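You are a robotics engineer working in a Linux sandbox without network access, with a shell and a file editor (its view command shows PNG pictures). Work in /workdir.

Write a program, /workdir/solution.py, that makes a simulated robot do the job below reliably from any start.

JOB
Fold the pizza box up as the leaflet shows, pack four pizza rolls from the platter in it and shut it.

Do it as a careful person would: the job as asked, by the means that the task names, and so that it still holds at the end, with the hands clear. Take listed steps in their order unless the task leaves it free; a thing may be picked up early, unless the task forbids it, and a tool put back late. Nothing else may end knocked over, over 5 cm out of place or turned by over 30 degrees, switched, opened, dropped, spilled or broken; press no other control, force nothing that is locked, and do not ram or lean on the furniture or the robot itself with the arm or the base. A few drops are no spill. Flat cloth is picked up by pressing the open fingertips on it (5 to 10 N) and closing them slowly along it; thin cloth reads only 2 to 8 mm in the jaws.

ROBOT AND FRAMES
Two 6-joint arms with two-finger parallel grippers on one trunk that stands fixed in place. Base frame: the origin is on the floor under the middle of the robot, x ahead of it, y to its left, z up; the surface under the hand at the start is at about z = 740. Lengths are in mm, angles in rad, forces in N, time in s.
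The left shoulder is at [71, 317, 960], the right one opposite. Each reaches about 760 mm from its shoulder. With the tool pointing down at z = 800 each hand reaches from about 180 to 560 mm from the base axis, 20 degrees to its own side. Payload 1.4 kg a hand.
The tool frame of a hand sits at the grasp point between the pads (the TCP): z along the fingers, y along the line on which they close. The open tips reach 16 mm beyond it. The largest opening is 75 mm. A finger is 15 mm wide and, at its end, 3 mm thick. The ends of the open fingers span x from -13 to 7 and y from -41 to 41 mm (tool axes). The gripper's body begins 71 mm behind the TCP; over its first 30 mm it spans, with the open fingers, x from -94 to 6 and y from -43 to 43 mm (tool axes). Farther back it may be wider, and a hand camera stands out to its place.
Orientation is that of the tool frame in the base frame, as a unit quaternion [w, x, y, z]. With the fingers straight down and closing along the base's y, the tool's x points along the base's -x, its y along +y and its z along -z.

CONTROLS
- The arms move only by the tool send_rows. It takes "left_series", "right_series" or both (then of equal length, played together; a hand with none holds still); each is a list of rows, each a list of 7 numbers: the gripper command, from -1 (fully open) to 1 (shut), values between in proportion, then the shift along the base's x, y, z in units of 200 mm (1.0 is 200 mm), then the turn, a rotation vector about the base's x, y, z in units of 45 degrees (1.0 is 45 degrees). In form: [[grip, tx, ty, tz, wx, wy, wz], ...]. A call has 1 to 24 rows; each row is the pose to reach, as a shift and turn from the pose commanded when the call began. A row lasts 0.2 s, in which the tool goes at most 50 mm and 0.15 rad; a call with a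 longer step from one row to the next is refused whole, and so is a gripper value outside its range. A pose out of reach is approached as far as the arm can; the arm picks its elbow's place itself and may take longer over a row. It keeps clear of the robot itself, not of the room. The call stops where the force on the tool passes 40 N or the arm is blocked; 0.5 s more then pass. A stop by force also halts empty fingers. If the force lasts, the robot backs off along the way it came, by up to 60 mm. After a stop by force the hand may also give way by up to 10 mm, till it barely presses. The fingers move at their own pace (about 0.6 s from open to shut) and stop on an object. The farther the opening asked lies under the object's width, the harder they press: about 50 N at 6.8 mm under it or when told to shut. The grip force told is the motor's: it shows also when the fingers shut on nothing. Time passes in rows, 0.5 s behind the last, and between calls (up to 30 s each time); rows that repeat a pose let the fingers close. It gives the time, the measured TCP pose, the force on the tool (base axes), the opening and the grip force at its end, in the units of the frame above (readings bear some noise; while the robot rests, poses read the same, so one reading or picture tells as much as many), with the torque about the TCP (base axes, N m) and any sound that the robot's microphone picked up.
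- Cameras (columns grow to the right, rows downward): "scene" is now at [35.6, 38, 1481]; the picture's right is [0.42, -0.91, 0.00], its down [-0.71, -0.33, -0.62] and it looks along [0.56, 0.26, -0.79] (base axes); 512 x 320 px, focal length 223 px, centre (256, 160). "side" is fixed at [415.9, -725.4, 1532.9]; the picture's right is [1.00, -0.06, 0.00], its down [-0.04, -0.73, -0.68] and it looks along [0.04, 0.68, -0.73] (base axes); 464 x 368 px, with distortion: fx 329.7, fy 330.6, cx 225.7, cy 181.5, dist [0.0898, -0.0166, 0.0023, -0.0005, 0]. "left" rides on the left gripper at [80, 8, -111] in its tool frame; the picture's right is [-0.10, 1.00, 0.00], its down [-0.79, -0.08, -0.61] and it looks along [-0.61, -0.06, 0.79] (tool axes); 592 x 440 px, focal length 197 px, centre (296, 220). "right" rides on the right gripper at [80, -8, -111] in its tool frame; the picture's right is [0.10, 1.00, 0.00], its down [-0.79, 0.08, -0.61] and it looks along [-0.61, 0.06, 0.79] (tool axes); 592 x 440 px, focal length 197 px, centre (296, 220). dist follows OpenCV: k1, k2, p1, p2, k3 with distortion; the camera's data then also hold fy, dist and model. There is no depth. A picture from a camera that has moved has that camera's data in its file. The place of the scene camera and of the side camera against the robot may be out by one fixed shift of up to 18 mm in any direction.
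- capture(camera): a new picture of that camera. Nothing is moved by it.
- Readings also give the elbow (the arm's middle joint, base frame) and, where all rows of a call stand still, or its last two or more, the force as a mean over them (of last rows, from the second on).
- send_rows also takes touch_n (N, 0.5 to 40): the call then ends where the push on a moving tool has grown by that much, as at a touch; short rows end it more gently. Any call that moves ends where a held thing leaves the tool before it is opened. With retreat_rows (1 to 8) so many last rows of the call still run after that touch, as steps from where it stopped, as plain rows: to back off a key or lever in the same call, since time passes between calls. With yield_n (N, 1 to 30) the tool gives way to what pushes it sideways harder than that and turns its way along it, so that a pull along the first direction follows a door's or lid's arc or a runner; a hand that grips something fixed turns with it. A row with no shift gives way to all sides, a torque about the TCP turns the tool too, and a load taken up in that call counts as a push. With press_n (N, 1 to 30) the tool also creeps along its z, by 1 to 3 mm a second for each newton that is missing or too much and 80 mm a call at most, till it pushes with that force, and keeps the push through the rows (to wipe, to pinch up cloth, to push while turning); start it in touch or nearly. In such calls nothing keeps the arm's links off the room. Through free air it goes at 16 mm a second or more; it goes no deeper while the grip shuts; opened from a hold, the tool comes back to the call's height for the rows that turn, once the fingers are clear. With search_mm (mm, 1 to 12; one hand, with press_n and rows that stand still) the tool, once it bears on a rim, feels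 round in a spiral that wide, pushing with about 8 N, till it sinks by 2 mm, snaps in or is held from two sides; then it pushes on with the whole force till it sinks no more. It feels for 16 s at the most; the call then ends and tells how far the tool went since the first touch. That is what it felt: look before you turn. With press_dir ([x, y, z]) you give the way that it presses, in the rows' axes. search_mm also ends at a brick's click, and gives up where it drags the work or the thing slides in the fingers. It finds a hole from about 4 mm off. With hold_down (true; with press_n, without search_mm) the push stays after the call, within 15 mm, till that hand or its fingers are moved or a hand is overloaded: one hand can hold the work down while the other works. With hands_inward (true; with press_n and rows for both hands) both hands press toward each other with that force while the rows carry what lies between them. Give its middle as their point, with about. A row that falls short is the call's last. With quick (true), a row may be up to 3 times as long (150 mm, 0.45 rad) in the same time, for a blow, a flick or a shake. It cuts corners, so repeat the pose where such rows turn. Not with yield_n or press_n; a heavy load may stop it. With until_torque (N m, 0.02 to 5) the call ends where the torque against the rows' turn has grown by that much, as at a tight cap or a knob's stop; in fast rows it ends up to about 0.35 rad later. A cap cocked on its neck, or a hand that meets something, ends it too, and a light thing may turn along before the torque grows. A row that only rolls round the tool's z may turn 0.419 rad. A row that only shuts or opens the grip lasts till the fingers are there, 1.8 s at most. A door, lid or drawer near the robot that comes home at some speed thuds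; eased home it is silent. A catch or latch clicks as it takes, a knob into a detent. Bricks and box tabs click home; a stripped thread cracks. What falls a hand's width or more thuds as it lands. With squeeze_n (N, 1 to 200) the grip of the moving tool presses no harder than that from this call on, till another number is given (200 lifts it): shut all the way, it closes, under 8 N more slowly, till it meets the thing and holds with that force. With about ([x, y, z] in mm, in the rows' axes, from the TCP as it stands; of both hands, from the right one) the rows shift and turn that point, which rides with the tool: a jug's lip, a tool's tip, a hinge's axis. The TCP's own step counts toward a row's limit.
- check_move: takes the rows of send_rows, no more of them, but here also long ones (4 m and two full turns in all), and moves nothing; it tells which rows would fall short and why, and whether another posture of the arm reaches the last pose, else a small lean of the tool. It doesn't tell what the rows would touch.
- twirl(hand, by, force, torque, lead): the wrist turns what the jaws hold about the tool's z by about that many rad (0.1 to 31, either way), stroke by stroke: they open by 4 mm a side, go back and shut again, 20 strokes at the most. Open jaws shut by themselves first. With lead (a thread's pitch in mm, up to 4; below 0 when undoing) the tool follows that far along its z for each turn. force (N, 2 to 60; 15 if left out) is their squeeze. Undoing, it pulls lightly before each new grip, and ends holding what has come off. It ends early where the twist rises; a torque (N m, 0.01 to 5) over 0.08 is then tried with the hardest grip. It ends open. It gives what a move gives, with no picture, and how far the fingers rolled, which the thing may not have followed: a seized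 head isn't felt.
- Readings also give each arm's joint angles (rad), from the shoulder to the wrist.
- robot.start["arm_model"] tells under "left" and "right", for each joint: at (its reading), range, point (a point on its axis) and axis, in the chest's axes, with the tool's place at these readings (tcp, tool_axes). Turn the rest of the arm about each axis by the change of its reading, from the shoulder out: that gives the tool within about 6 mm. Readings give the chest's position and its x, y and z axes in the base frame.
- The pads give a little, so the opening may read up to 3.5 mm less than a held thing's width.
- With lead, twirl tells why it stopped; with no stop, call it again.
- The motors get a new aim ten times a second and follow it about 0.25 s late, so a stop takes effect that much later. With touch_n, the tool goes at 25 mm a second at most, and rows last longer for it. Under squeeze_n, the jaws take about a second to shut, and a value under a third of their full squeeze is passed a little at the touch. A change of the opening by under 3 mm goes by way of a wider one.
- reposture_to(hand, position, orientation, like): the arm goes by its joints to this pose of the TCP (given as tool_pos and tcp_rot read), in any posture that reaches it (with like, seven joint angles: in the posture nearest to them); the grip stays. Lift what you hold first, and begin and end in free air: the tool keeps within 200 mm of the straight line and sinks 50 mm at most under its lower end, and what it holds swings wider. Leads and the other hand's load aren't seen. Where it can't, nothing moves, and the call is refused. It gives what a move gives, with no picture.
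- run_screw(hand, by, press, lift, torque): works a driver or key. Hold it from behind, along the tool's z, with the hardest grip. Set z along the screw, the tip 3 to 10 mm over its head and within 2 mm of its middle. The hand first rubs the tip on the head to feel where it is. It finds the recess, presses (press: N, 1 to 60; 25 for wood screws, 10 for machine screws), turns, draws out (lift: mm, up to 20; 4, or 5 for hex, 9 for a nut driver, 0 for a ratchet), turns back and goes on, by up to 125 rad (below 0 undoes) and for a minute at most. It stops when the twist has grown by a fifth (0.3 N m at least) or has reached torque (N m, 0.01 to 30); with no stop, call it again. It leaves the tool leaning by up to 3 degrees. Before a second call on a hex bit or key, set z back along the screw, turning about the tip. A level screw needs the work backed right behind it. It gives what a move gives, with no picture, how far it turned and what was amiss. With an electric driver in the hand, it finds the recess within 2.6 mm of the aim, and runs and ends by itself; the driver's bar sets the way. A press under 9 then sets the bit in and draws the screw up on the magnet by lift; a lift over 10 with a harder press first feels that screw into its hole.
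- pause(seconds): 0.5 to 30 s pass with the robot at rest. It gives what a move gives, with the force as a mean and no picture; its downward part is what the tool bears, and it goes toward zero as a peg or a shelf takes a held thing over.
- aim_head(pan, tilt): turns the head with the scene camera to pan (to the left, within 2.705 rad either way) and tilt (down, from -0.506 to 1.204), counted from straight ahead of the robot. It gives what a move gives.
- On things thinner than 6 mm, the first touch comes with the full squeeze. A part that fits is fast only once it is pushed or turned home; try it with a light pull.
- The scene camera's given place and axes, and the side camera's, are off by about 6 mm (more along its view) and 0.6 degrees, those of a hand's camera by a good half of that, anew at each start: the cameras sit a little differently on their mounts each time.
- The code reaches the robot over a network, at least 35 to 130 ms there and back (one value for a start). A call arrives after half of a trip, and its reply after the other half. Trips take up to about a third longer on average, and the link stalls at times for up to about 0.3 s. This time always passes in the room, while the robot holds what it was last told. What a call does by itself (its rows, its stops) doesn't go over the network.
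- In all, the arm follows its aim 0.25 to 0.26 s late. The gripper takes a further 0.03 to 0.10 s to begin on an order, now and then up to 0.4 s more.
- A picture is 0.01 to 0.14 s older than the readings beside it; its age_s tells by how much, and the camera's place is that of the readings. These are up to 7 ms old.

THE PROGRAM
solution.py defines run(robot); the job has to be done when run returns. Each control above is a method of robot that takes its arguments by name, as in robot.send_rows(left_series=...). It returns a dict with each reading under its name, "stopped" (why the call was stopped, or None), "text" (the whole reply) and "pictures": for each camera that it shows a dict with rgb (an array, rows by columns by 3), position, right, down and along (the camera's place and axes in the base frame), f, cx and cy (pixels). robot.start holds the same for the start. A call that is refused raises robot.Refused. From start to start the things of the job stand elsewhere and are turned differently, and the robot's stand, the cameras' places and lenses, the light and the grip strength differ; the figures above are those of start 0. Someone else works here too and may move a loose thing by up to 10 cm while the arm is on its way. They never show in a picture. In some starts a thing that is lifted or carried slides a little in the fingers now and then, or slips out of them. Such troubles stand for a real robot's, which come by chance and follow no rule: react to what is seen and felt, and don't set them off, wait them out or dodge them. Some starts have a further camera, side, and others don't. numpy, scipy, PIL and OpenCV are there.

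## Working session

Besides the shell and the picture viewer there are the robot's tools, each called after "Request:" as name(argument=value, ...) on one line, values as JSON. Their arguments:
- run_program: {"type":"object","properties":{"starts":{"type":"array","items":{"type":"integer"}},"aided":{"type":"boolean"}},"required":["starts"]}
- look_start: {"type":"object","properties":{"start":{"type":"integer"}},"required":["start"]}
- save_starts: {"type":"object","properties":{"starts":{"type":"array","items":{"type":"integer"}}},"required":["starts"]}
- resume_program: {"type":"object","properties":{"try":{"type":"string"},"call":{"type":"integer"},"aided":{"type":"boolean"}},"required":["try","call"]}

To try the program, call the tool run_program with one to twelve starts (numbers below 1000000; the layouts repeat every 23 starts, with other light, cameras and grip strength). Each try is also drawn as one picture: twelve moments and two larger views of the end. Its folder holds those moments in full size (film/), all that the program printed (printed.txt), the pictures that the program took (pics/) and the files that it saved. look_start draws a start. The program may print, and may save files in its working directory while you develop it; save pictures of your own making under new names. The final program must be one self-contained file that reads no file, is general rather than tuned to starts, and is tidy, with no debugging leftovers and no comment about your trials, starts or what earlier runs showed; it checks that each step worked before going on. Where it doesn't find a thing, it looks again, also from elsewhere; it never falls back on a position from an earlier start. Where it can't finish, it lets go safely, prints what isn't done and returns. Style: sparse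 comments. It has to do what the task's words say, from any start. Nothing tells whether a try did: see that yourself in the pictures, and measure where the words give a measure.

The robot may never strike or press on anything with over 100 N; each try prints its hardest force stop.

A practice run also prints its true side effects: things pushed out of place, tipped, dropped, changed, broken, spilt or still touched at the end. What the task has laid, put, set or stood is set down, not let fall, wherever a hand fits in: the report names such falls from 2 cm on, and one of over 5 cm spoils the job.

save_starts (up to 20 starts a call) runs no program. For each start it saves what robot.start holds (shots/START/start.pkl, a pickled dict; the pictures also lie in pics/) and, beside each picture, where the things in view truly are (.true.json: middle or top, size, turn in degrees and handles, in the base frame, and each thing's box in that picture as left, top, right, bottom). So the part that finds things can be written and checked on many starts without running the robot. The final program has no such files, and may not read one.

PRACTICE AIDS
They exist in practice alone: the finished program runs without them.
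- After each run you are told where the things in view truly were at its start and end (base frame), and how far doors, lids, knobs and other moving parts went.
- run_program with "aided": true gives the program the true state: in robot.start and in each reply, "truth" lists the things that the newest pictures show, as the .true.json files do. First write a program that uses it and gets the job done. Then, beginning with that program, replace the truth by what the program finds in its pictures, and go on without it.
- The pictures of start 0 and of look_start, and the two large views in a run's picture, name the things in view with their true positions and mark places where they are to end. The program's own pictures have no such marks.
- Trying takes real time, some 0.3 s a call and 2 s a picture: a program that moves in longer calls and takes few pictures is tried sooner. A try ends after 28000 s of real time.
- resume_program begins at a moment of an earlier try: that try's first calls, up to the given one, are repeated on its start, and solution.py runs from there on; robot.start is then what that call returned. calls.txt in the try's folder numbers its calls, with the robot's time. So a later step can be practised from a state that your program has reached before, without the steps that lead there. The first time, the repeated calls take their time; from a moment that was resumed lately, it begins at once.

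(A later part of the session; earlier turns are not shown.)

```bash
cd /workdir; cat src/c_arms.py
```

```text
# ---- Moving and looking

class Arms:
    """Moves the hands to true poses in the box frame, and keeps track of the box."""

    def __init__(self, robot):
        self.robot, self.last, self.est = robot, robot.start, Estimate()
        self.command = {hand: self.read(hand) for hand in HANDS}
        self.opening = {hand: 75. for hand in HANDS}
        self.bias = {hand: np.zeros(3) for hand in HANDS}
        self.unsure, self.rolls, self.clicked = {}, [], False
        self.random = np.random.default_rng(0)

    @property
    def box(self):
        return self.est.box()

    @property
    def angles(self):
        return self.est.x[ANGLES]

    def crease(self, name):
        return crease(self.angles, name)

    def read(self, hand):
        w, *xyz = self.last[hand + '_tcp_rot']
        return T(Rotation.from_quat([*xyz, w]).as_matrix(), self.last[hand + '_tool_pos'])

    def q(self, hand):
        return ik(hand, self.read(hand))[0]

    def at(self, hand):
        return inv(self.box) @ self.est.tool(hand, self.q(hand))

    def tip(self, hand):
        return apply(self.at(hand), [0, 0, 16])

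    def jaws(self, hand):
        return self.last[hand + '_finger_gap']

    def tip_jacobian(self, hand, q, y=0):
        A, points, axes = joint_axes(hand, q)
        return np.cross(axes, (apply(A, [1, y, 16]) - points) / 1000)

    def aim(self, hand, M, force=None, y=0):
        """The command for a pose, led beyond it so that the soft joints give this force at the tip."""
        A = self.est.reading(hand, T(None, self.bias[hand]) @ self.box @ M)
        if force is None:
            return A
        q = ik(hand, A)[0]
        lead = self.tip_jacobian(hand, q, y) @ self.box[:3, :3] @ force / STIFFNESS
        X = fk(hand, q + lead)
        return fk(hand, q + lead / max(1, apart(A, X, 105, .36), abs(X[2, 3] - A[2, 3]) / 75))

    def play(self, hand, way, step=40, turn=.13, resumes=3, **options):
        """Sends the arm through pairs of a command and an opening; False if it was stopped."""
        A, gap, rows = self.command[hand], self.opening[hand], []
        reached = A
        for M, wanted in way:
            gap = gap if wanted is None else wanted
            for X in between(A, M, step, turn):
                if ik(hand, X)[1] < -.25:
                    raise Stuck('a pose is out of reach')
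                rows += [(Y, gap) for Y in between(reached, within_reach(hand, X), 49.5, .1495)]
                reached = rows[-1][0]
            A = M
        while rows:
            size = int(np.ceil(len(rows) / np.ceil(len(rows) / 24)))
            series = [[float(v) for v in (np.clip(1 - gap / 37.5, -1, 1), *shift / 200, *w / rad(45))]
                      for M, gap in rows[:size] for shift, w in [change(self.command[hand], M)]]
            self.last = self.robot.send_rows(**{hand + '_series': series}, **options)
            text = self.last['text']
            self.clicked |= 'click' in text
            cut = re.search(r'(?:stopped in|out of reach.*?) rows? (\d+)', text)
            done = min(int(cut[1]), size) if cut else size
            self.command[hand], self.opening[hand] = rows[done - 1]
            if self.last['stopped']:
                self.command[hand] = self.read(hand)
                if resumes and 'left the tool' in text:
                    return self.play(hand, rows[done - 1:], step, turn, resumes - 1, **options)
            if cut or self.last['stopped']:
                return False
            rows = rows[size:]
        return True

    def move(self, hand, way, **options):
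        """The way holds a pose and an opening, and where it presses a force and the tip's y."""
        return self.play(hand, [(self.aim(hand, M, *push), gap) for M, gap, *push in way], **options)

    def to(self, hand, M, gap=None, force=None, **options):
        return self.move(hand, [(M, gap, force)], **options)

    def stay(self, hand, rows, gap=None, **options):
        return self.play(hand, [(self.command[hand], gap)] * rows, **options)

    def exact(self, hand, M, gap=None, tolerance=1.5):
        """Goes to a pose and makes up for what friction and sag leave short."""
        for k in range(4):
            self.to(hand, M, gap)
            error = self.box[:3, :3] @ (M - self.at(hand))[:3, 3]
            if norm(error) < tolerance or k == 3:
                return
            self.bias[hand] = np.clip(self.bias[hand] + np.clip(.8 * error, -8, 8), -15, 15)

    def follow(self, hand, M, gap=None, most=18, tolerance=2, tries=2):
        """Goes to a pose against a light resistance; gives how far the tip stays short."""
        q = ik(hand, self.aim(hand, M))[0]
        for _ in range(tries):
            lag = ik(hand, self.command[hand])[0] - self.q(hand)
            J = self.tip_jacobian(hand, self.q(hand)) / np.sqrt(STIFFNESS)[:, None]
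            push = norm(np.linalg.lstsq(J, lag * np.sqrt(STIFFNESS), rcond=None)[0])
            going = self.play(hand, [(fk(hand, q + lag * min(1, most / (push + .01))), gap)], 12)
            short = norm(apply(M, [0, 0, 16]) - self.tip(hand))
            if short < tolerance or not going:
                break
        return short

    def clearance(self, hand, Q, gap, skip=(), fingers=True, others=None):
        """For each posture, the least clearance from room, card, rolls and the other arm."""
        P, r = spheres(hand, Q + self.est.joint_error(hand, Q[-1]), gap)
        near = clear_of_card(P, self.box, self.angles, skip)
        for xy in self.rolls:
            near = np.minimum(near, np.hypot(np.maximum(norm(P[..., :2] - xy, axis=-1) - 26, 0),
                                             np.maximum(P[..., 2] - TABLE - 24, 0)))
        mate = other(hand)
        arms = [clear_of_arm(P, r, *spheres(mate, q, self.jaws(mate))) - 10
                for q in ([self.q(mate)] if others is None else others)]
        things = (near - r)[:, :None if fingers else -FINGER_BEADS].min(1)
        return np.min([clear_of_room(P, r, self.est.leaflet), things, *arms], 0)

    def route(self, hand, goal, gap):
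        """Postures that lead to a command through free air, and the clearance they have to spare."""
        poses = self.read(hand), goal
        ends = postures(hand, poses)[0]
        slack = self.clearance(hand, ends, gap) - 3

        def judge(via):
            stops = [ends[0], *via, ends[1]]
            Q = np.vstack([np.linspace(a, b, int(abs(b - a).max() / .07) + 2)[1:]
                           for a, b in zip(stops, stops[1:])])
            need = np.min([d + 60 * abs(Q - q).max(1) for d, q in zip(slack, ends)], 0)
            return Q, (self.clearance(hand, Q, gap) - np.minimum(need, 22)).min()

        best = judge([])
        for k in range(150):
            if best[1] >= 0:
                break
            lift, via = (30, 60, 100, 150)[k % 4], []
            for M, q in zip(poses, ends):
                higher, margin = ik(hand, raised(M, lift))
                via.append(higher if margin > 0 else q - [0, lift / 400, 0, 0, 0, 0])
            if k > 3:
                detour = np.mean(via, 0) + self.random.normal(0, .35, 6) * [1, 1, 1, 1.5, 1.5, 1]
                via = [via[0], detour, via[1]][k % 3 == 0:3 - (k % 5 == 0)]
            via = np.clip(via, LIMITS[:, 0] + .05, LIMITS[:, 1] - .05)
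            best = max(best, judge(via), key=lambda t: t[1])
        return best

    def resync(self, hand):
        astray = apart(self.command[hand], self.read(hand), 11, .05) > 1
        if astray:
            self.command[hand] = self.read(hand)
        return astray

    def travel(self, hand, M, gap=None, least=-15):
        self.bias[hand] = np.zeros(3)
        gap, goal = self.opening[hand] if gap is None else gap, self.aim(hand, M)
        Q, spare = self.route(hand, goal, gap)
        if spare < least:
            raise Stuck('there is no clear way')
        self.resync(hand)
        arrived = self.play(hand, [(fk(hand, q), gap) for q in Q[(len(Q) - 1) % 2::2]], 48, .145)
        if not arrived or self.resync(hand) and not self.play(hand, [(goal, gap)]):
            raise Stuck('the arm was stopped on its way')

    def park(self, hand):
        if apart(self.read(hand), PARKED[hand], 60, .3) < 1:
            return
        q = self.q(hand)
        if q[2] < .9:
            self.play(hand, [(fk(hand, q + [0, -.35, .45, -.1, 0, 0]), None)])
        self.travel(hand, inv(self.box) @ PARKED[hand], least=-np.inf)

    def rate(self, hand, poses, gap=20, skip=NAMES, fingers=False, others=None):
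        """Up to 1 for poses that are well within reach and clear; minus infinity if they won't do."""
        Q, margin = postures(hand, [self.aim(hand, M) for M in poses])
        clear = self.clearance(hand, Q, gap, skip, fingers, others).min() if margin > .02 else -99
        if clear < -3:
            return -np.inf
        return min(margin / .25, clear / 15, 1) - (clear < 0) - .02 * abs(Q[0] - self.q(hand)).max()

    def choose(self, hand, options, poses, cost=lambda *option: 0, **room):
        score, best = max(((self.rate(hand, poses(*option), **room) - cost(*option), option)
                           for option in options), default=(-np.inf, None))
        if score == -np.inf:
            raise Stuck('the place is out of reach')
        return best

    def approach(self, hand, opening, options, poses, *cost, **room):
        """Goes to the first pose of the best option, and makes sure that the box is still there."""
        options = list(options)
        unseen = 0
        for _ in range(5):
            best, before = self.choose(hand, options, poses, *cost, **room), self.box
            self.travel(hand, poses(*best)[0], opening)
            if unseen == 2:
                return best
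            seen, kept = self.look(hand), apart(before, self.box, 15, .08) < 1
            if seen and kept:
                return best
            unseen = unseen + 1 if kept else 0
            if apart(before, self.box, 45, .2) > 1:
                break
        raise Stuck('the box is no longer where it was')

    def capture(self, camera):
        return self.robot.capture(camera=camera)['pictures'][camera]

    def arm_mask(self, picture, hands):
        mask = np.zeros(picture['rgb'].shape[:2], np.uint8)
        for hand in hands:
            P, radii = spheres(hand, self.q(hand), self.jaws(hand))
            P = apply(inv(camera_pose(picture)), P[0])
            for u, p, r in zip(project(picture, P), P, radii):
                if p[2] > r + 20:
                    size = (r + 12) * picture['f'] * norm(p) / p[2]**2
                    cv2.circle(mask, (int(u[0]), int(u[1])), int(size), 1, -1)
        return mask

    def view(self, hand, q=None, picture=None):
        picture = picture or self.capture(hand)
        hidden = self.arm_mask(picture, [other(hand)])
        hidden |= own_hand(picture, self.est.eye[hand], self.jaws(hand))
        return View(hand, self.q(hand) if q is None else q, picture, hidden)

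    def priors(self, view):
        """Ever wider beliefs of where the box is, each with the trust that it deserves."""
        for wide in (0, 1, 2.5):
            prior, i = copy.deepcopy(self.est), PLAY[view.hand]
            prior.P[i, i] += (wide * PLAY_SPREAD)**2
            prior.shake(5 * wide, 2 * wide)
            yield prior, 1 - .04 * wide
        C = self.est.camera(view.hand, view.q)[0]
        for _, *place in locate(view.picture, view.hidden, C, self.angles, self.est.x[:3], 126, 40):
            prior = copy.deepcopy(self.est)
            prior.place(place, 8, 3)
            yield prior, .8

    def explain(self, view, prior):
        """Fits a belief to a view, searching the angles of creases that are unsure or amiss."""
        new, merit = prior.updated(view, self.unsure)
        if new.share < .5:
            return new, merit
        again = False
        for name, fitting, showing in zip(HINGES, new.fitting[1:], new.showing[1:]):
            if new.loose(name) and (name in self.unsure or showing >= 12 and fitting < .3 * showing):
                low, high = self.unsure.get(name, (-9, 111))
                tried = np.r_[new.angle(name), np.arange(low, high + 1, 3.)]
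                scores = [new.score(view, **{name: a}) - abs(a - tried[0]) / 20 for a in tried]
                if name in self.unsure or max(scores) > scores[0] + 8:
                    again = True
                    for estimate in (prior, new):
                        estimate.guess(name, tried[np.argmax(scores)], 3)
        return prior.updated(view, start=new.x) if again else (new, merit)

    def fit(self, view):
        """Updates the estimate from a view, if the view bears it out."""
        self.est.moved(view.hand, view.q)
        fits = []
        for k, (prior, trust) in enumerate(self.priors(view)):
            new, merit = self.explain(view, prior)
            fits.append((merit * trust, new))
            new = max(fits, key=lambda t: t[0])[1]
            if new.count > 40 and new.share > (.84 if k < 2 else .66 if new.locked else .72):
                break
        good = new.count > 40 and new.share > (.56 if new.count > 100 else .66)
        if good:
            self.est, self.unsure = new, {}
        return good

    def viewpoint(self, hand, X, Y, z, leans, azimuths=range(0, 360, 30), gap=None):
        def poses(azimuth, lean):
            return [over(X, Y, z, azimuth, lean)]

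        best = self.choose(hand, product(azimuths, leans), poses, gap=75, skip=(), fingers=True)
        self.travel(hand, poses(*best)[0], gap)

    def expect(self, **spans):
        """For creases just worked on: the least, the likeliest and the greatest angle."""
        for name, (low, likely, high) in spans.items():
            self.est.guess(name, likely, 4)
            self.unsure[name] = low, high

    def look(self, hand):
        """Finds the box again; False if the hand had to go elsewhere for it."""
        if self.fit(self.view(hand)):
            return True
        self.est.shake(10, 4)
        self.look_around(hand)
        return False

    def look_around(self, hand):
        for X, Y, z in ((0, 30, 130), (-100, 60, 170), (70, 40, 110), (130, 0, 100)):
            try:
                self.viewpoint(hand, X, Y, z, (-35, -15, 15, 35))
            except Stuck:
                continue
            if self.fit(self.view(hand)):
                return
        raise Stuck('the box is not to be seen')

    def survey(self, hand, spots):
        """Learns the errors of an arm and of its camera from views of the blank."""
        shots = []
        for k, (X, Y, z, lean) in enumerate(spots):
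            try:
                self.viewpoint(hand, X, Y, z, (-lean, lean), range(20 * k, 360, 60), 75)
            except Stuck:
                continue
            shots.append((self.q(hand), self.capture(hand)))
            mount = inv(self.read(hand)) @ camera_pose(shots[-1][1])
        if not shots:
            raise Stuck('the blank is out of reach')
        eye = hand_eye([picture for _, picture in shots], mount)
        self.est.eye[hand] = mount if eye is None else eye
        if not [shot for shot in shots if self.fit(self.view(hand, *shot))]:
            del self.est.eye[hand]
            raise Stuck('the blank is not to be seen')
```

```bash
cd /workdir; sed -n 1,420p src/d_job.py
```

```text
# ---- The job

ALONG = {'nS': (0, -45, 45), 'fS': (0, -45, 45), 'nW': (-10, 20, -40), 'fW': (-10, 20, -40),
         'FL': (0, -35, 35)}
FLIPS = (0, 1)
SPOTS = np.array([(-34, -34), (-34, 34), (34, -34), (34, 34)])
HEAD_TILT = 1.


def grasp(xy, z, yaw, tilt):
    R = rz(yaw) @ ry(-tilt) @ DOWN
    return T(R, [*xy, z] - R @ [0, 0, 12])


def rocked(deg):
    """The motion that tips the box back over its rear crease."""
    return about([-96.6, 0, 0], [0, -rad(deg), 0])


class Job(Arms):

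    def __init__(self, robot):
        super().__init__(robot)
        self.peak = dict.fromkeys(HINGES, 0)
        self.head_error = np.zeros(2)

    # Finding things

    def overview(self, pan=0):
        for hand in HANDS:
            self.park(hand)
        self.robot.aim_head(pan=pan, tilt=HEAD_TILT)
        picture = self.capture('scene')
        return picture, T(None, [*self.head_error, 0]) @ camera_pose(picture)

    def spot_box(self, picture, C):
        score, *place = locate(picture, self.arm_mask(picture, HANDS), C, self.angles,
                               (440, -190, np.pi / 2), 266, 90)[0]
        return np.array(place) if score > .3 else None

    def read_room(self, picture, C):
        self.est.edge = table_edge(picture, C)
        self.est.leaflet = leaflet_foot(picture, C, self.est.edge, self.box)
        self.rolls = find_rolls(picture, C, self.est.edge)

    def find(self):
        for pan in (0, -.4, .4):
            picture, C = self.overview(pan)
            place = self.spot_box(picture, C)
            if place is not None:
                break
        else:
            raise Stuck('the box is not to be seen')
        self.est.place(place, 20, 2.5)
        if RIGHT in self.est.eye:
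            self.look_around(RIGHT)
            return
        self.read_room(picture, C)
        self.survey(RIGHT, [(-20, 0, 50, 0), (-130, 20, 90, 20), (-230, 30, 90, 20),
                            (-30, 30, 70, 20)])
        picture, C = self.overview()
        place = self.spot_box(picture, C)
        if place is not None and norm(self.est.x[:2] - place[:2]) < 55:
            self.head_error = self.est.x[:2] - place[:2]
            self.read_room(picture, T(None, [*self.head_error, 0]) @ C)

    def on_table(self, point):
        return apply(self.box, point)[0] > self.est.edge + 6

    # Moving the box

    def wall(self, name, X, flip, pitch=0, lean=0, depth=22):
        """The pose that grips a side wall."""
        angle = self.est.angle(name)
        return finger(self.crease(name), X if name == 'nS' else -X, *polar(48.3 - depth, angle),
                      angle + lean, 0, flip, pitch)

    def grip(self, hand, M, gap=30):
        self.exact(hand, M, gap)
        self.to(hand, M, 0, squeeze_n=200)
        self.stay(hand, 1)
        return self.jaws(hand) > .8

    def let_go(self, hand, M, gap=30, lift=50):
        self.to(hand, M, gap)
        self.to(hand, raised(M, lift))

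    def off_wall(self, name):
        """The motion that slips the open fingers off a side wall."""
        return T(None, self.crease(name)[:3, :3] @ [0, *polar(45, self.est.angle(name))])

    def way_to(self, goal):
        return between(np.eye(4), inv(self.box) @ goal, 15, .06)

    def shift(self, goal):
        """Slides the box toward a pose by one of its side walls."""
        self.park(LEFT)
        way = self.way_to(goal)
        options = product((1, .5), self.walls(), (-40, 30), FLIPS, (0, -20, 20), (0, 10, 25))

        def poses(part, *option):
            M, last = self.wall(*option, depth=24), int(part * (len(way) - 1))
            return [self.off_wall(option[0]) @ M, M, way[last // 2] @ M, way[last] @ M]

        def cost(part, name, X, flip, pitch, lean):
            return 2 - 2 * part + .3 * (name == 'fS') + X / 400 + abs(pitch) / 100 + lean / 50

        part, *option = self.approach(RIGHT, 30, options, poses, cost, gap=30)
        M, way = self.wall(*option, depth=24), self.way_to(goal)
        held, motion = self.grip(RIGHT, M), np.eye(4)
        if held:
            start = self.at(RIGHT)
            self.move(RIGHT, [(X @ M, 0) for X in way[:int(part * (len(way) - 1)) + 1]])
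            motion = self.at(RIGHT) @ inv(start)
        self.move(RIGHT, [(motion @ M, 30)] * 2 + [(motion @ self.off_wall(option[0]) @ M, 30)])
        self.est.x[:3] = x_y_yaw(self.box @ motion)
        self.est.shake(6, 4)
        self.look(RIGHT)

    def drag(self, goal):
        """Draws the flat blank toward a pose under the open fingertips."""
        def poses(X, Y, azimuth):
            M = over(X, Y, 3, azimuth)
            return [raised(M, 40), M, T(None, shift) @ M]

        shift = (inv(self.box) @ goal)[:3, 3]
        shift *= min(1, 90 / (norm(shift) + 1))
        places = product((0, -60, 60, -200), (0, 45), range(0, 360, 45))
        options = [o for o in places if self.on_table([o[0], o[1] + 40, 0])]
        _, M, end = poses(*self.approach(RIGHT, 75, options, poses, gap=75))
        self.exact(RIGHT, raised(M, 8), 75, 2)
        self.move(RIGHT, [(M, 75, [0, 0, -n]) for n in (0, 5, 10)]
                  + [(X, 75, [0, 0, -10]) for X in between(M, end, 12, 1)])
        self.to(RIGHT, raised(self.at(RIGHT), 45))
        self.est.x[:2] += (self.box[:3, :3] @ shift)[:2] * .7
        self.est.shake(20, 5)
        self.look(RIGHT)

    def stand(self, x, y=-190, front=200):
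        """A pose for the box near x and y: safely on the table, its front clear of the platter."""
        x = max(x, self.est.edge + 55)
        y = min([y] + [b - 76 - front for a, b in self.rolls if abs(a - x) < 165 and b > 0])
        return T(rz(90), [x, y, self.box[2, 3]])

    def settle(self, goal, mm=14):
        for k in range(5):
            if apart(self.box, goal, mm + 2 * k, rad(4)) < 1:
                return
            self.shift(goal)
        raise Stuck('the box does not stay where it is put')

    # Creasing the sides, the wings and the flap

    def pinch_pose(self, name, x, flip, inside, phi, gap):
        """The inner fingertip stands on the card inside the crease."""
        return finger(self.crease(name), x, -inside, 1.5, phi, gap, flip, 0, -1)

    def pinch_plan(self, name):
        inside = min(68 - WIDTH[name], 22)
        options = [(x, flip) for x, flip in product(ALONG[name], FLIPS)
                   if self.on_table(apply(self.crease(name), [x, WIDTH[name], 0]))]

        def poses(*option):
            M = self.pinch_pose(name, *option, inside, 86, 73)
            return [raised(M, 45), M, self.pinch_pose(name, *option, inside, 118, 50)]

        return options, poses, lambda x, flip: abs(x) / 200

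    def pinch(self, name, phi):
        """Lifts a flat panel: one finger pins the card, the other takes its edge and rolls it up."""
        option = self.approach(RIGHT, 73, *self.pinch_plan(name), gap=70)
        start, inside = self.est.angle(name), min(68 - WIDTH[name], 22)
        span = WIDTH[name] * np.cos(rad(start)) + inside
        wide, side = min(span + 6, 75), -(-1)**option[1]
        force = self.crease(name)[:3, :3] @ [0, -3, -21]

        def pose(phi, gap):
            return self.pinch_pose(name, *option, inside, phi, gap)

        self.exact(RIGHT, raised(pose(phi, wide), 10), wide, 1)
        press = [(pose(phi, wide), wide, k * force, side * wide / 2) for k in (0, .15, .4, .7, 1)]
        shut = [(pose(phi, span), span - 25, force, side * span / 2)] * 3
        roll = [(pose(a, span - (a - 87)**2 / 200), span - 25, force, side * span / 2)
                for a in np.linspace(phi, 118, 6)[1:]]
        if (self.move(RIGHT, [(raised(pose(phi, wide), 4), wide)] + press)
                and self.move(RIGHT, shut, squeeze_n=13)
                and self.move(RIGHT, roll, step=49, turn=.149)):
            self.stay(RIGHT, 2)
        self.to(RIGHT, self.at(RIGHT), wide)
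        self.to(RIGHT, raised(pose(90, wide), 45), squeeze_n=200)
        self.est.shake(3, 1)
        self.expect(**{name: (start - 3, start + 10, start + 27)})
        self.look(RIGHT)

    def crimp_pose(self, name, x, flip, angle, phi, depth, gap):
        """The outer finger lies under the panel's edge, with so much of it beyond the edge."""
        tip = polar(WIDTH[name], angle) - polar(depth, phi) + polar(1.5, phi - 90)
        return finger(self.crease(name), x, *tip, phi, gap, flip, 0, 1)

    def crimp_depth(self, name, start, phi):
        return min((WIDTH[name] * np.sin(rad(start)) - .5) / np.sin(rad(phi)), .45 * WIDTH[name])

    def crimp_plan(self, name, turns):
        def poses(x, flip, phi, turn):
            start = max(self.est.angle(name), 15)
            phi = max(phi, start)
            out = [self.crimp_pose(name, x, flip, a, max(a, phi),
                                   self.crimp_depth(name, start, phi), 20) for a in (start, 90, turn)]
            return [drawn_back(out[0], 38)] + out

        def cost(x, flip, phi, turn):
            return abs(x) / 200 + max(phi, self.est.angle(name)) / 150 - turn / 60

        return product(ALONG[name], FLIPS, (55, 65, 75, 84), turns), poses, cost

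    def crimp(self, name, turns):
        """Grips a lifted panel and bends it far over; False if the fingers missed it."""
        x, flip, phi, turn = self.approach(RIGHT, 30, *self.crimp_plan(name, turns))
        start = max(self.est.angle(name), 12)
        phi = max(phi, start)
        depth = self.crimp_depth(name, start, phi)
        gap = min(depth * np.tan(rad(phi - start)) + 3, .8 * WIDTH[name])

        def pose(angle, gap=3):
            return self.crimp_pose(name, x, flip, angle, max(angle, phi), depth, gap)

        wide = T(None, self.crease(name)[:3, :3] @ [0, *polar(3, phi - 90)]) @ pose(start, gap + 7)
        self.exact(RIGHT, drawn_back(wide, depth + 8), gap + 7)
        self.exact(RIGHT, wide, gap + 7, 1)
        self.move(RIGHT, [(pose(start, gap), 0)] * 2, squeeze_n=200)
        held = self.jaws(RIGHT) > .8
        if held:
            held = self.move(RIGHT, [(pose(a), 0) for a in np.linspace(start, turn, 12)[1:]])
            self.stay(RIGHT, 4)
            held = held and .8 < self.jaws(RIGHT) < 5
            rest = max(.57 * turn, phi - 10)
            self.move(RIGHT, [(pose(a), 0) for a in np.linspace(turn, rest, 6)[1:]])
            self.let_go(RIGHT, pose(rest), 25, 45)
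        else:
            self.to(RIGHT, drawn_back(pose(start, gap), 45), 30)
        self.est.shake(8, 3)
        rest = lasting(turn)
        self.expect(**{name: (rest - 21, rest, rest + 3) if held else (0, start, 81)})
        self.peak[name] = turn if held else 0
        self.look(RIGHT)
        return held

    def squeeze_span(self, name):
        """How far a standing panel's edge lies outside its crease, and the pinning finger inside."""
        edge = WIDTH[name] * np.cos(rad(max(self.est.angle(name), 45))) + 1.5
        return edge, min(68 - edge, 40)

    def squeeze_plan(self, name):
        inside = self.squeeze_span(name)[1]
        options = [(x, flip) for x, flip in product(ALONG[name], FLIPS)
                   if self.on_table(apply(self.crease(name), [x, -inside, 0]))]

        def poses(*option):
            M = self.pinch_pose(name, *option, inside, 95, 75)
            return [raised(M, 60), M, self.pinch_pose(name, *option, inside, 122, 50)]

        return options, poses, lambda x, flip: abs(x) / 200

    def squeeze(self, name, peak=160, top=122):
        """Pins the card inside a standing panel and shuts the jaws to lay the panel nearly flat."""
        option = self.approach(RIGHT, 75, *self.squeeze_plan(name), gap=70)
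        edge, inside = self.squeeze_span(name)
        touch = inside + edge - 5
        end = ((1.5 + inside * np.sin(rad(peak)) + 1.5 * np.cos(rad(peak)))
               / np.sin(rad(peak - top + 90)))
        force = self.crease(name)[:3, :3] @ [0, -2, -14]

        def row(phi, gap, share=1):
            return (self.pinch_pose(name, *option, inside, phi, gap), gap, share * force,
                    -(-1)**option[1] * gap / 2)

        self.exact(RIGHT, raised(row(95, 75)[0], 10), 75, 2)
        roll = zip(np.linspace(95, top, 6), np.linspace(70, touch, 6))
        shut = np.linspace(touch - 4, end - 1.5, max(int((touch - end - 3) / 4), 2))
        done = (self.move(RIGHT, [row(95, 75, k) for k in (0, .3, .65, 1)], squeeze_n=200)
                and self.move(RIGHT, [row(*r) for r in roll])
                and self.move(RIGHT, [row(top, gap) for gap in shut]) and self.stay(RIGHT, 2))
        pinned = apply(inv(self.crease(name)) @ self.at(RIGHT), [0, 0, 16])[2] < 14
        if done and pinned and self.jaws(RIGHT) < end + 1:
            self.peak[name] = peak
        self.move(RIGHT, [row(top, gap, done) for gap in np.linspace(end + 5, touch, 5)]
                  + [row(100, 70)[:2]])
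        self.to(RIGHT, raised(row(95, 70)[0], 60))
        self.est.shake(4, 2)
        self.expect(**{name: (15, 84, 96)})
        self.look(RIGHT)

    def creased(self, name, peak):
        return self.peak[name] >= peak and self.est.angle(name) > lasting(peak) - 18

    def ease(self, name, peak, box):
        """With the box at this pose: how well the fingers get at a panel for each stage left."""
        kept, self.est = self.est, copy.deepcopy(self.est)
        self.est.place(x_y_yaw(box), 1, 1)
        angle, rates = self.est.angle(name), []
        for needed, (options, poses, _), gap in (
                (angle < 15, self.pinch_plan(name), 70),
                (angle <= 45 or peak <= 120, self.crimp_plan(name, [min(peak, 120)]), 20),
                (peak > 120, self.squeeze_plan(name), 70)):
            if needed:
                rates.append(max([-1] + [self.rate(RIGHT, poses(*o), gap) for o in options]))
        self.est = kept
        return np.minimum(rates, .6)

    def best_stand(self, name, peak):
        goals = [self.stand(x, y, 100 if self.est.locked else 200)
                 for x, y in product(range(345, 530, 10), (-190, -160))]
        rates = [self.ease(name, peak, goal) for goal in goals]
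        rates = np.reshape([r[0] + r.min() / 4 for r in rates], (-1, 2))
        rates[1:-1] = (rates[:-2] + 2 * rates[1:-1] + rates[2:]) / 4
        away = [abs(goal[0, 3] - 385) + abs(goal[1, 3] + 190) for goal in goals]
        return goals[np.argmax(rates.ravel() - np.divide(away, 1000))]

    def walls(self):
        return [name for name in ('nS', 'fS') if self.est.angle(name) > 33]

    def fold(self, name, peak):
        """Bends a panel over to this angle at least, so that it stays up."""
        turns = (peak,) if name == 'FL' else range(min(peak, 120), 148, 9)
        leans = cycle((86, 85.2, 86.8, 86, 84.5, 87.5))
        for k in range(14):
            if self.creased(name, peak):
                return
            self.park(LEFT)
            rates = self.ease(name, peak, self.box)
            if self.walls() and (rates[0] < .1 or k == 0 and rates.min() < .4):
                self.settle(self.best_stand(name, peak), 7)
            if self.est.angle(name) < 15:
                self.pinch(name, next(leans))
            elif self.est.angle(name) > 45 and peak > 120:
                self.squeeze(name)
            elif not self.crimp(name, turns) and self.est.angle(name) < 30:
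                self.pinch(name, next(leans))
        raise Stuck('a panel does not stay folded')

    def sides(self):
        for _ in range(5):
            if self.walls():
                break
            rate, name = max((self.ease(name, 93, self.box).min(), name) for name in ('nS', 'fS'))
            if rate > 0:
                self.fold(name, 93)
            else:
                self.drag(self.best_stand('fS', 93))
        for name in sorted(('nS', 'fS'), key=self.est.angle):
            self.fold(name, 138)

    def lid_edges(self):
        """The flap gets a light crease only: its spring is what holds the shut lid."""
        for name, peak in (('fW', 155), ('FL', 105), ('nW', 155)):
            self.fold(name, peak)

    # The ears

    def ear(self, name):
        side, end = 1 if name[0] == 'n' else -1, 1 if name[1] == 'F' else -1

        def pose(flip, angle, wall=90):
            y, z = polar(31.4, wall)
            R = rz(90 - 90 * end - side * end * angle)
            hinge = [end * 93.3, side * (91.6 + y), z + 1.5]
            return T(R @ rz(180 * flip) @ DOWN, hinge + R @ [45 if flip else 37, 0, 16])

        def poses(flip, lead, top):
            start = self.est.angle(name) + lead
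            return [raised(pose(flip, start), 40)] + [pose(flip, a) for a in np.linspace(start, top, 9)]

        def swing(a, b):
            return self.move(RIGHT, [(pose(flip, angle), 0) for angle in
                                     np.linspace(a, b, int(abs(b - a) / 8) + 2)[1:]], turn=.149)

        options = product(FLIPS, (0, 8, 16, 24, 32), (162, 155, 148, 140, 125))
        flip, lead, top = self.approach(RIGHT, 30, options, poses,
                                        lambda flip, lead, top: lead / 100 - top / 50)
        start = self.est.angle(name)
        rest = start + lead
        if self.grip(RIGHT, pose(flip, rest, self.est.angle(name[0] + 'S')), 26 + lead):
            if swing(rest, top) and self.stay(RIGHT, 3) and self.jaws(RIGHT) > .8:
                self.peak[name] = max(self.peak[name], top)
            rest = .52 * top
            swing(top, rest)
        self.let_go(RIGHT, pose(flip, rest, 86), 26, 40)
        self.est.shake(4, 2)
        self.expect(**{name: (min(start, rest) - 9, rest, rest + 9)})
        self.look(RIGHT)

    def turn_in(self, name, least):
        for _ in range(4):
            if self.peak[name] >= 140 and self.est.angle(name) > least:
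                return
            self.ear(name)
        raise Stuck('an ear does not stay in')

    def ears(self):
        def pose(z, flip, phi, pitch):
            return finger(self.crease('FW'), 0, 86, z, phi, 0, flip, pitch)

        self.settle(self.stand(385))
        self.park(RIGHT)
        if LEFT not in self.est.eye:
            self.survey(LEFT, [(100, 10, 60, 15), (110, 30, 90, 25), (150, 0, 60, 35)])
        hold = self.approach(LEFT, 0, product(FLIPS, (45, 52), (0, -15, 15)),
                             lambda *option: [pose(40, *option), pose(1.5, *option)],
                             lambda flip, phi, pitch: phi / 200 + abs(pitch) / 150)
        self.exact(LEFT, pose(10, *hold), 0, 2)
        self.move(LEFT, [(pose(3, *hold), 0, [0, 0, -n]) for n in (0, 3, 6, 8)])
        for name in ('nFE', 'fFE', 'fBE', 'nBE'):
            self.turn_in(name, 72)
        self.to(LEFT, pose(60, *hold))
        self.park(RIGHT)

    # The front wall

    def roll_front(self):
        """The right hand holds the box; the left lifts the front wall and rolls it over the ears."""
```

```bash
cd /workdir; sed -n 421,900p src/d_job.py
```

```text
        def pose(flip, pitch, inner, outer=None):
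            span = np.subtract(inner if outer is None else outer, inner)
            phi = 90 + np.degrees(np.arctan2(span[1], span[0])) if span.any() else 45
            return finger(self.crease('FW'), 0, *inner, phi, norm(span), flip, pitch, -1), norm(span)

        def behind(wall, top, inner):
            return (polar(48.1, wall) + polar(6.6, wall + top) + polar(28, wall + top + inner)
                    + polar(1.5, wall + top + inner - 90))

        def poses(*option):
            out = [pose(*option, *tips)[0] for tips in path[::2] + path[8:]]
            return out + [raised(out[-1], 60)]

        def holds(*option):
            M = self.wall('nS', *option, lean=2)
            return [raised(M, 45), M]

        path = ([((87, 10),)] + [(behind(a, 8, 6) + polar(3, a - 90),) for a in range(10, 86, 15)]
                + [(behind(90, 20, 10) + [2, 1],), (behind(89, 35, 12), (8, 32)),
                   (behind(85, 55, 15), (8, 28)), (behind(86, 70, 25), (4, 25)),
                   (behind(87, 75, 45), (3.5, 21)), ((-24, 24), (4, 15)), ((-16, 15), (4, 15))])
        option = self.choose(LEFT, product(FLIPS, (0, -10, 10, -20, 20, -30)), poses,
                             lambda flip, pitch: abs(pitch) / 50, gap=30)
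        Q = postures(LEFT, [self.aim(LEFT, M) for M in poses(*option)])[0]
        self.travel(LEFT, pose(*option, (125, 45))[0], 0)
        options = [(X, *o) for X, flip in ((-66, 0), (-50, 1)) for o in product([flip], (0, -15, 15, -30, 30))]
        hold = holds(*self.approach(RIGHT, 30, options, holds, lambda X, flip, pitch: abs(pitch) / 200,
                                    gap=30, others=Q))[1]
        if not self.grip(RIGHT, hold):
            raise Stuck('the fingers missed the side wall')
        self.est.guess('nS', self.est.angle('nS'), 3)
        self.est.shake(2, 1)
        self.fit(self.view(LEFT))
        held, bent = self.command[RIGHT], self.est.angle('FW') > 25
        if not bent:
            self.play(RIGHT, [(self.box @ rocked(8) @ inv(self.box) @ held, 0)], 8)
        self.exact(LEFT, pose(*option, (118, 13))[0], 0, 2)
        self.to(LEFT, *pose(*option, *path[0]), step=15)
        self.play(RIGHT, [(raised(held, -5), 0)], 8)
        self.expect(FW=(0, 55, 90), WT=(0, 45, 90), IW=(0, 30, 105))
        for tips in path[1:8]:
            self.follow(LEFT, *pose(*option, *tips), tolerance=4)
        for tips in path[8:]:
            self.follow(LEFT, *pose(*option, *tips), most=14, tolerance=3, tries=3)
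        self.follow(LEFT, pose(*option, (-8, 14), (1.5, 14))[0], 20, tries=3)
        doubled = self.seat()
        self.play(RIGHT, [(held, 30)])
        self.play(RIGHT, [(raised(held, 50), 30)])
        if not doubled:
            raise Stuck('the inner wall did not come down')
        self.est.lock()
        self.unsure = {}
        self.est.shake(5, 2)

    def seat(self):
        """Grips the doubled wall and tilts the grip, which slides the tabs down to their slots."""
        self.stay(LEFT, 2, 12)
        self.stay(LEFT, 2, 0, squeeze_n=30)
        doubled, gripped = 6.5 < self.jaws(LEFT) < 14, self.at(LEFT)
        frame, M = self.crease('FW'), gripped
        for deg in (4, 8, 12):
            if doubled and not self.clicked:
                M = frame @ about([0, 1.5, 48], [rad(deg), 0, 0]) @ inv(frame) @ gripped
                self.to(LEFT, M, 0, [0, 0, -.4 * deg])
        self.to(LEFT, raised(M, 2), 30)
        self.to(LEFT, raised(gripped, 65), squeeze_n=200)
        return doubled

    def press_tabs(self, offset):
        """Feels where the doubled wall stands, then presses on its top till the tabs click."""
        def pose(flip, z, X=93.3):
            return finger(crease(FLAT, 'FW'), 0, X - 96.6, z - 1.5, 90, 0, flip)

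        flip, = self.approach(RIGHT, 34, product(FLIPS), lambda flip: [pose(flip, 90), pose(flip, 30)])
        self.grip(RIGHT, pose(flip, 32), 34)
        doubled, X = 6.5 < self.jaws(RIGHT) < 12, self.tip(RIGHT)[0] + offset
        self.let_go(RIGHT, pose(flip, 32), 24, 32)
        if doubled:
            self.exact(RIGHT, pose(flip, 58, X), 0, .8)
            for force in (0, 6, 12, 18, 24):
                if not self.clicked and self.tip(RIGHT)[2] > 44:
                    self.to(RIGHT, pose(flip, 51, X), 0, [0, 0, -force])
        self.to(RIGHT, pose(flip, 95, X))
        return doubled

    def front(self):
        if not self.est.locked:
            self.settle(self.stand(385))
            self.park(RIGHT)
            self.roll_front()
        self.park(LEFT)
        for offset in (-1, 1.5, -3):
            if not self.clicked and not self.press_tabs(offset):
                self.est.locked = False
                self.expect(FW=(0, 55, 90), WT=(0, 45, 90), IW=(0, 50, 105))
                raise Stuck('the front wall has sprung open')
        if not self.clicked:
            raise Stuck('the tabs do not click home')
        self.look(RIGHT)

    # The back wall

    def packing_place(self):
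        x = max(360, self.est.edge + 72)
        self.settle(self.stand(x, x - 520, 125))

    def back_wall(self):
        """Tips the box back onto its back wall, which creases that against the table."""
        def poses(top, *option):
            M = self.wall('nS', *option, depth=26)
            return [raised(M, 45)] + [rocked(a) @ M for a in np.linspace(0, top, 5)]

        self.packing_place()
        if self.est.angle('BW') < 20:
            for name in ('nBE', 'fBE'):
                self.turn_in(name, 78)
        options = product((86, 74, 60), (0, 25), FLIPS, (0, -15, 15, -30, 30))
        top, *option = self.approach(
            RIGHT, 30, options, poses, lambda top, X, flip, pitch: X / 200 + abs(pitch) / 200 - top / 40,
            gap=30, skip=[name for name in NAMES if not hangs_on(name, 'LID')])
        M = self.wall('nS', *option, depth=26)
        if self.grip(RIGHT, M):
            self.move(RIGHT, [(raised(rocked(a) @ M, -3), 0) for a in np.linspace(5, top, 18)])
            self.stay(RIGHT, 2)
            self.move(RIGHT, [(rocked(a) @ M, 0) for a in np.linspace(top, 0, 18)])
        self.let_go(RIGHT, M)
        self.est.shake(5, 2)
        self.expect(BW=(0, lasting(top) - 8, 54))
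        self.look(RIGHT)
        if self.est.angle('BW') < 12:
            self.peak['nBE'] = self.peak['fBE'] = 0
            raise Stuck('the back wall does not come up')

    # The rolls

    def in_box_frame(self, rolls):
        return [apply(inv(self.box), [*xy, TABLE])[:2] for xy in rolls]

    def plan_carry(self, roll, spot):
        """A tilt of the hand, and its yaws for taking a roll and for setting it down."""
        def best_yaw(xy, tilt, gap):
            return max((self.rate(LEFT, [grasp(xy, z, yaw, tilt) for z in (13, 78)], gap, ['base'], True)
                        - abs(yaw + 90) / 900, yaw) for yaw in range(-180, 180, 15))

        plans = []
        for tilt in (0, 12, 24, 34, 42):
            (take, yaw_take), (put, yaw_put) = best_yaw(roll, tilt, 72), best_yaw(spot, tilt, 58)
            plans.append((min(take, put) - tilt / 200, tilt, yaw_take, yaw_put))
        if max(plans)[0] == -np.inf:
            raise Stuck('a roll is out of reach')
        return max(plans)[1:]

    def holds_roll(self):
        return 28 < self.jaws(LEFT) < 58 and self.opening[LEFT] == 0

    def set_down(self, xy, *turn):
        self.exact(LEFT, grasp(xy, 36, *turn), None, 2)
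        if self.holds_roll():
            self.to(LEFT, grasp(xy, 11, *turn), step=12)
        self.stay(LEFT, 3, 60)
        self.to(LEFT, grasp(xy, 85, *turn))

    def carry(self, roll, spot):
        tilt, yaw_take, yaw_put = self.plan_carry(roll, spot)
        self.travel(LEFT, grasp(roll, 85, yaw_take, tilt), 72)
        C = self.est.camera(LEFT, self.q(LEFT))[0]
        seen = self.in_box_frame(find_rolls(self.capture(LEFT), C, self.est.edge))
        close = [xy for xy in seen if norm(xy - roll) < 35]
        if not close:
            return
        roll = close[0]
        self.exact(LEFT, grasp(roll, 40, yaw_take, tilt), 72, 2)
        self.to(LEFT, grasp(roll, 13, yaw_take, tilt), step=15)
        self.stay(LEFT, 1, 0, squeeze_n=7)
        self.stay(LEFT, 4)
        self.to(LEFT, grasp(roll, 45, yaw_take, tilt), step=15)
        self.bias[LEFT] = np.zeros(3)
        if roll[0] > 155 and self.holds_roll():
            before, gate = self.box, (155, spot[1])
            self.to(LEFT, grasp(gate, 45, yaw_put, tilt), step=30)
            if not self.fit(self.view(LEFT)) or apart(before, self.box, 20, .15) > 1:
                place = apply(inv(self.box) @ before, [*roll, 0])[:2]
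                yaw = yaw_take + np.degrees(change(self.box, before)[1][2])
                self.to(LEFT, grasp(place, 45, yaw, tilt), step=30)
                self.set_down(place, yaw, tilt)
                raise Stuck('the box is no longer where it was')
        if not self.holds_roll():
            self.to(LEFT, raised(self.at(LEFT), 45), 60)
            return
        self.move(LEFT, [(raised(self.at(LEFT), 29), 0), (grasp(spot, 74, yaw_put, tilt), 0)], step=30)
        self.set_down(spot, yaw_put, tilt)

    def pack(self):
        self.packing_place()
        for _ in range(10):
            for pan in (0, .45, -.3):
                rolls = find_rolls(*self.overview(pan), self.est.edge)
                if len(rolls) >= 4:
                    break
            places = self.in_box_frame(rolls)
            if sum(abs(xy).max() < 80 for xy in places) >= 4:
                self.rolls = rolls
                return
            free = [spot for spot in SPOTS if all(norm(xy - spot) > 20 for xy in places)]
            loose = [k for k, xy in enumerate(places) if norm(SPOTS - xy, axis=1).min() > 20]
            if not loose:
                raise Stuck('no more rolls are to be seen')
            k = min(loose, key=lambda k: norm(places[k]))
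            if abs(places[k]).max() < 90:
                free.sort(key=lambda spot: norm(spot - places[k]))
            self.rolls = rolls[:k] + rolls[k + 1:]
            self.carry(places[k], free[0])
        raise Stuck('the rolls do not get into the box')

    # The lid

    def behind_lid(self, wall, lid, flip, pitch, off=1.5):
        """The pose with the shut fingers on the lid's outside, at these angles of back wall and lid."""
        slope = wall + lid
        tip = (polar(48.1, wall) + polar(np.interp(slope, [50, 95], [158, 125]), slope)
               + polar(off, slope - 90))
        return finger(crease(FLAT, 'BW'), 0, *tip, np.interp(slope, [90, 180], [45, 70]), 0,
                      flip, pitch, -1)

    def swing_lid(self):
        """The right hand swings the lid over; the left backs the box, then tucks the flap in."""
        def horn(X, z, phi, flip, pitch):
            return finger(crease(FLAT, 'FW'), 0, X - 96.6, z - 1.5, phi, 0, flip, pitch)

        def pushes(*option):
            return ([self.behind_lid(max(wall - 10, 15), lid, *option, off=30)]
                    + [self.behind_lid(*angles, *option) for angles in arc + [(89, 90)]])

        def horns(*option):
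            return [horn(*place, *option) for place in ((125, 70, 55), (101, 38, 55), (77, 59, 72))]

        def push(angles, most):
            self.expect(BW=(15, angles[0], 90), LID=(0, max(angles[1] - 3, 0), 93))
            if self.follow(RIGHT, self.behind_lid(*angles, *right), 0, most, 3.5) > 15:
                raise Stuck('the lid jams')

        def tuck(X, z):
            self.follow(LEFT, horn(X, z, 72, *left), most=5)

        wall, lid = self.est.angle('BW'), max(self.est.angle('LID'), 0)
        arc = [(a, lid + 4) for a in np.linspace(wall, 89, int(abs(89 - wall) / 18) + 2)]
        arc += [(89, a) for a in (15, 25, 35, 45, 54, 61, 67) if a > lid + 6]
        options = list(product(FLIPS, (0, -15, 15)))
        right = self.choose(RIGHT, options, pushes, lambda flip, pitch: abs(pitch) / 100, gap=0)
        Q = postures(RIGHT, [self.aim(RIGHT, M) for M in pushes(*right)])[0]
        self.travel(RIGHT, drawn_back(pushes(*right)[0], 60), 0)
        left = self.approach(LEFT, 0, options, horns, lambda flip, pitch: abs(pitch) / 200,
                             gap=0, others=Q)
        self.exact(LEFT, horn(101, 38, 55, *left), 0)
        self.to(RIGHT, pushes(*right)[0])
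        for angles in arc:
            push(angles, 6)
        self.move(LEFT, [(horn(135, 50, 72, *left), 0), (horn(125, 80, 72, *left), 0)])
        push((89, 72), 8)
        angles = dict(BW=90, LID=70, FL=np.clip(self.est.angle('FL'), 52, 60))
        X, _, z = apply(frames(rad([angles.get(name, 0) for name in HINGES]))['FL'], [-367.3, 0, 0])
        self.exact(LEFT, horn(X + 10, z - 15, 72, *left), 0)
        for place in np.linspace([X, z - 15], [77, 59], 4):
            tuck(*place)
        push((89, 76), 8)
        push((89, 80), 8)
        tuck(84, 59)
        push((89, 85), 8)
        self.to(LEFT, horn(115, 88, 72, *left))
        for angle in (88, 92, 95):
            push((89, angle), 10)
        self.to(RIGHT, raised(self.behind_lid(89, 90, *right), 70), step=10)

    def lid_state(self):
        """The angles of back wall, lid and flap that fit a view of the box best."""
        self.park(LEFT)
        self.viewpoint(RIGHT, 110, 90, 130, (-30, -15, 15, 30))
        view = self.view(RIGHT)
        self.est.moved(RIGHT, view.q)
        self.est.shake(5, 2)
        fitted = self.est.updated(view, skip=['BW'])[0]
        states = [dict(BW=89, LID=92, FL=87)] + [
            dict(BW=wall, LID=lid, FL=55) for wall, lid in product(range(46, 89, 7), range(40, 83, 4))]
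        return max(states, key=lambda state: fitted.score(view, **state))

    def shut(self):
        self.packing_place()
        for hand in HANDS:
            self.park(hand)
        try:
            self.swing_lid()
        except Stuck:
            self.release()
            if self.unsure:
                self.expect(BW=(15, 50, 90), LID=(0, lasting(self.est.angle('LID')), 90))
            raise
        self.est.guess('FL', 87, 3)
        self.robot.pause(seconds=3)
        state = self.lid_state()
        if state['LID'] < 90:
            self.expect(**{name: (deg - 9, deg, deg + 9) for name, deg in state.items()})
            raise Stuck('the lid does not stay shut')

    # The whole

    def release(self):
        """Takes the force off both hands, lets go and parks them."""
        for hand in HANDS + HANDS:
            try:
                if apart(self.read(hand), PARKED[hand], 60, .3) > 1:
                    gap = self.jaws(hand)
                    self.play(hand, [(self.read(hand), gap + 20 if 1 < gap < 55 else gap)] * 2)
                    self.park(hand)
            except (Stuck, self.robot.Refused):
                self.command[hand] = self.read(hand)

    def attempt(self, name, step):
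        for k in range(5):
            try:
                if k and step != self.find:
                    self.find()
                step()
                return True
            except (Stuck, self.robot.Refused, np.linalg.LinAlgError) as trouble:
                print(f'While trying to {name}: {trouble}.')
                self.release()
        return False

    def steps(self):
        return [('find the blank', self.find), ('fold the sides up', self.sides),
                ('turn the ears in', self.ears), ('lock the front wall', self.front),
                ('crease the wings and the flap', self.lid_edges),
                ('raise the back wall', self.back_wall), ('pack the rolls', self.pack),
                ('shut the lid', self.shut)]

    def work(self):
        steps = self.steps()
        while steps and self.attempt(*steps[0]):
            steps.pop(0)
        self.release()
        print('Not done: ' + ', '.join(name for name, _ in steps) + '.' if steps else 'All done.')


def run(robot):
    Job(robot).work()
```

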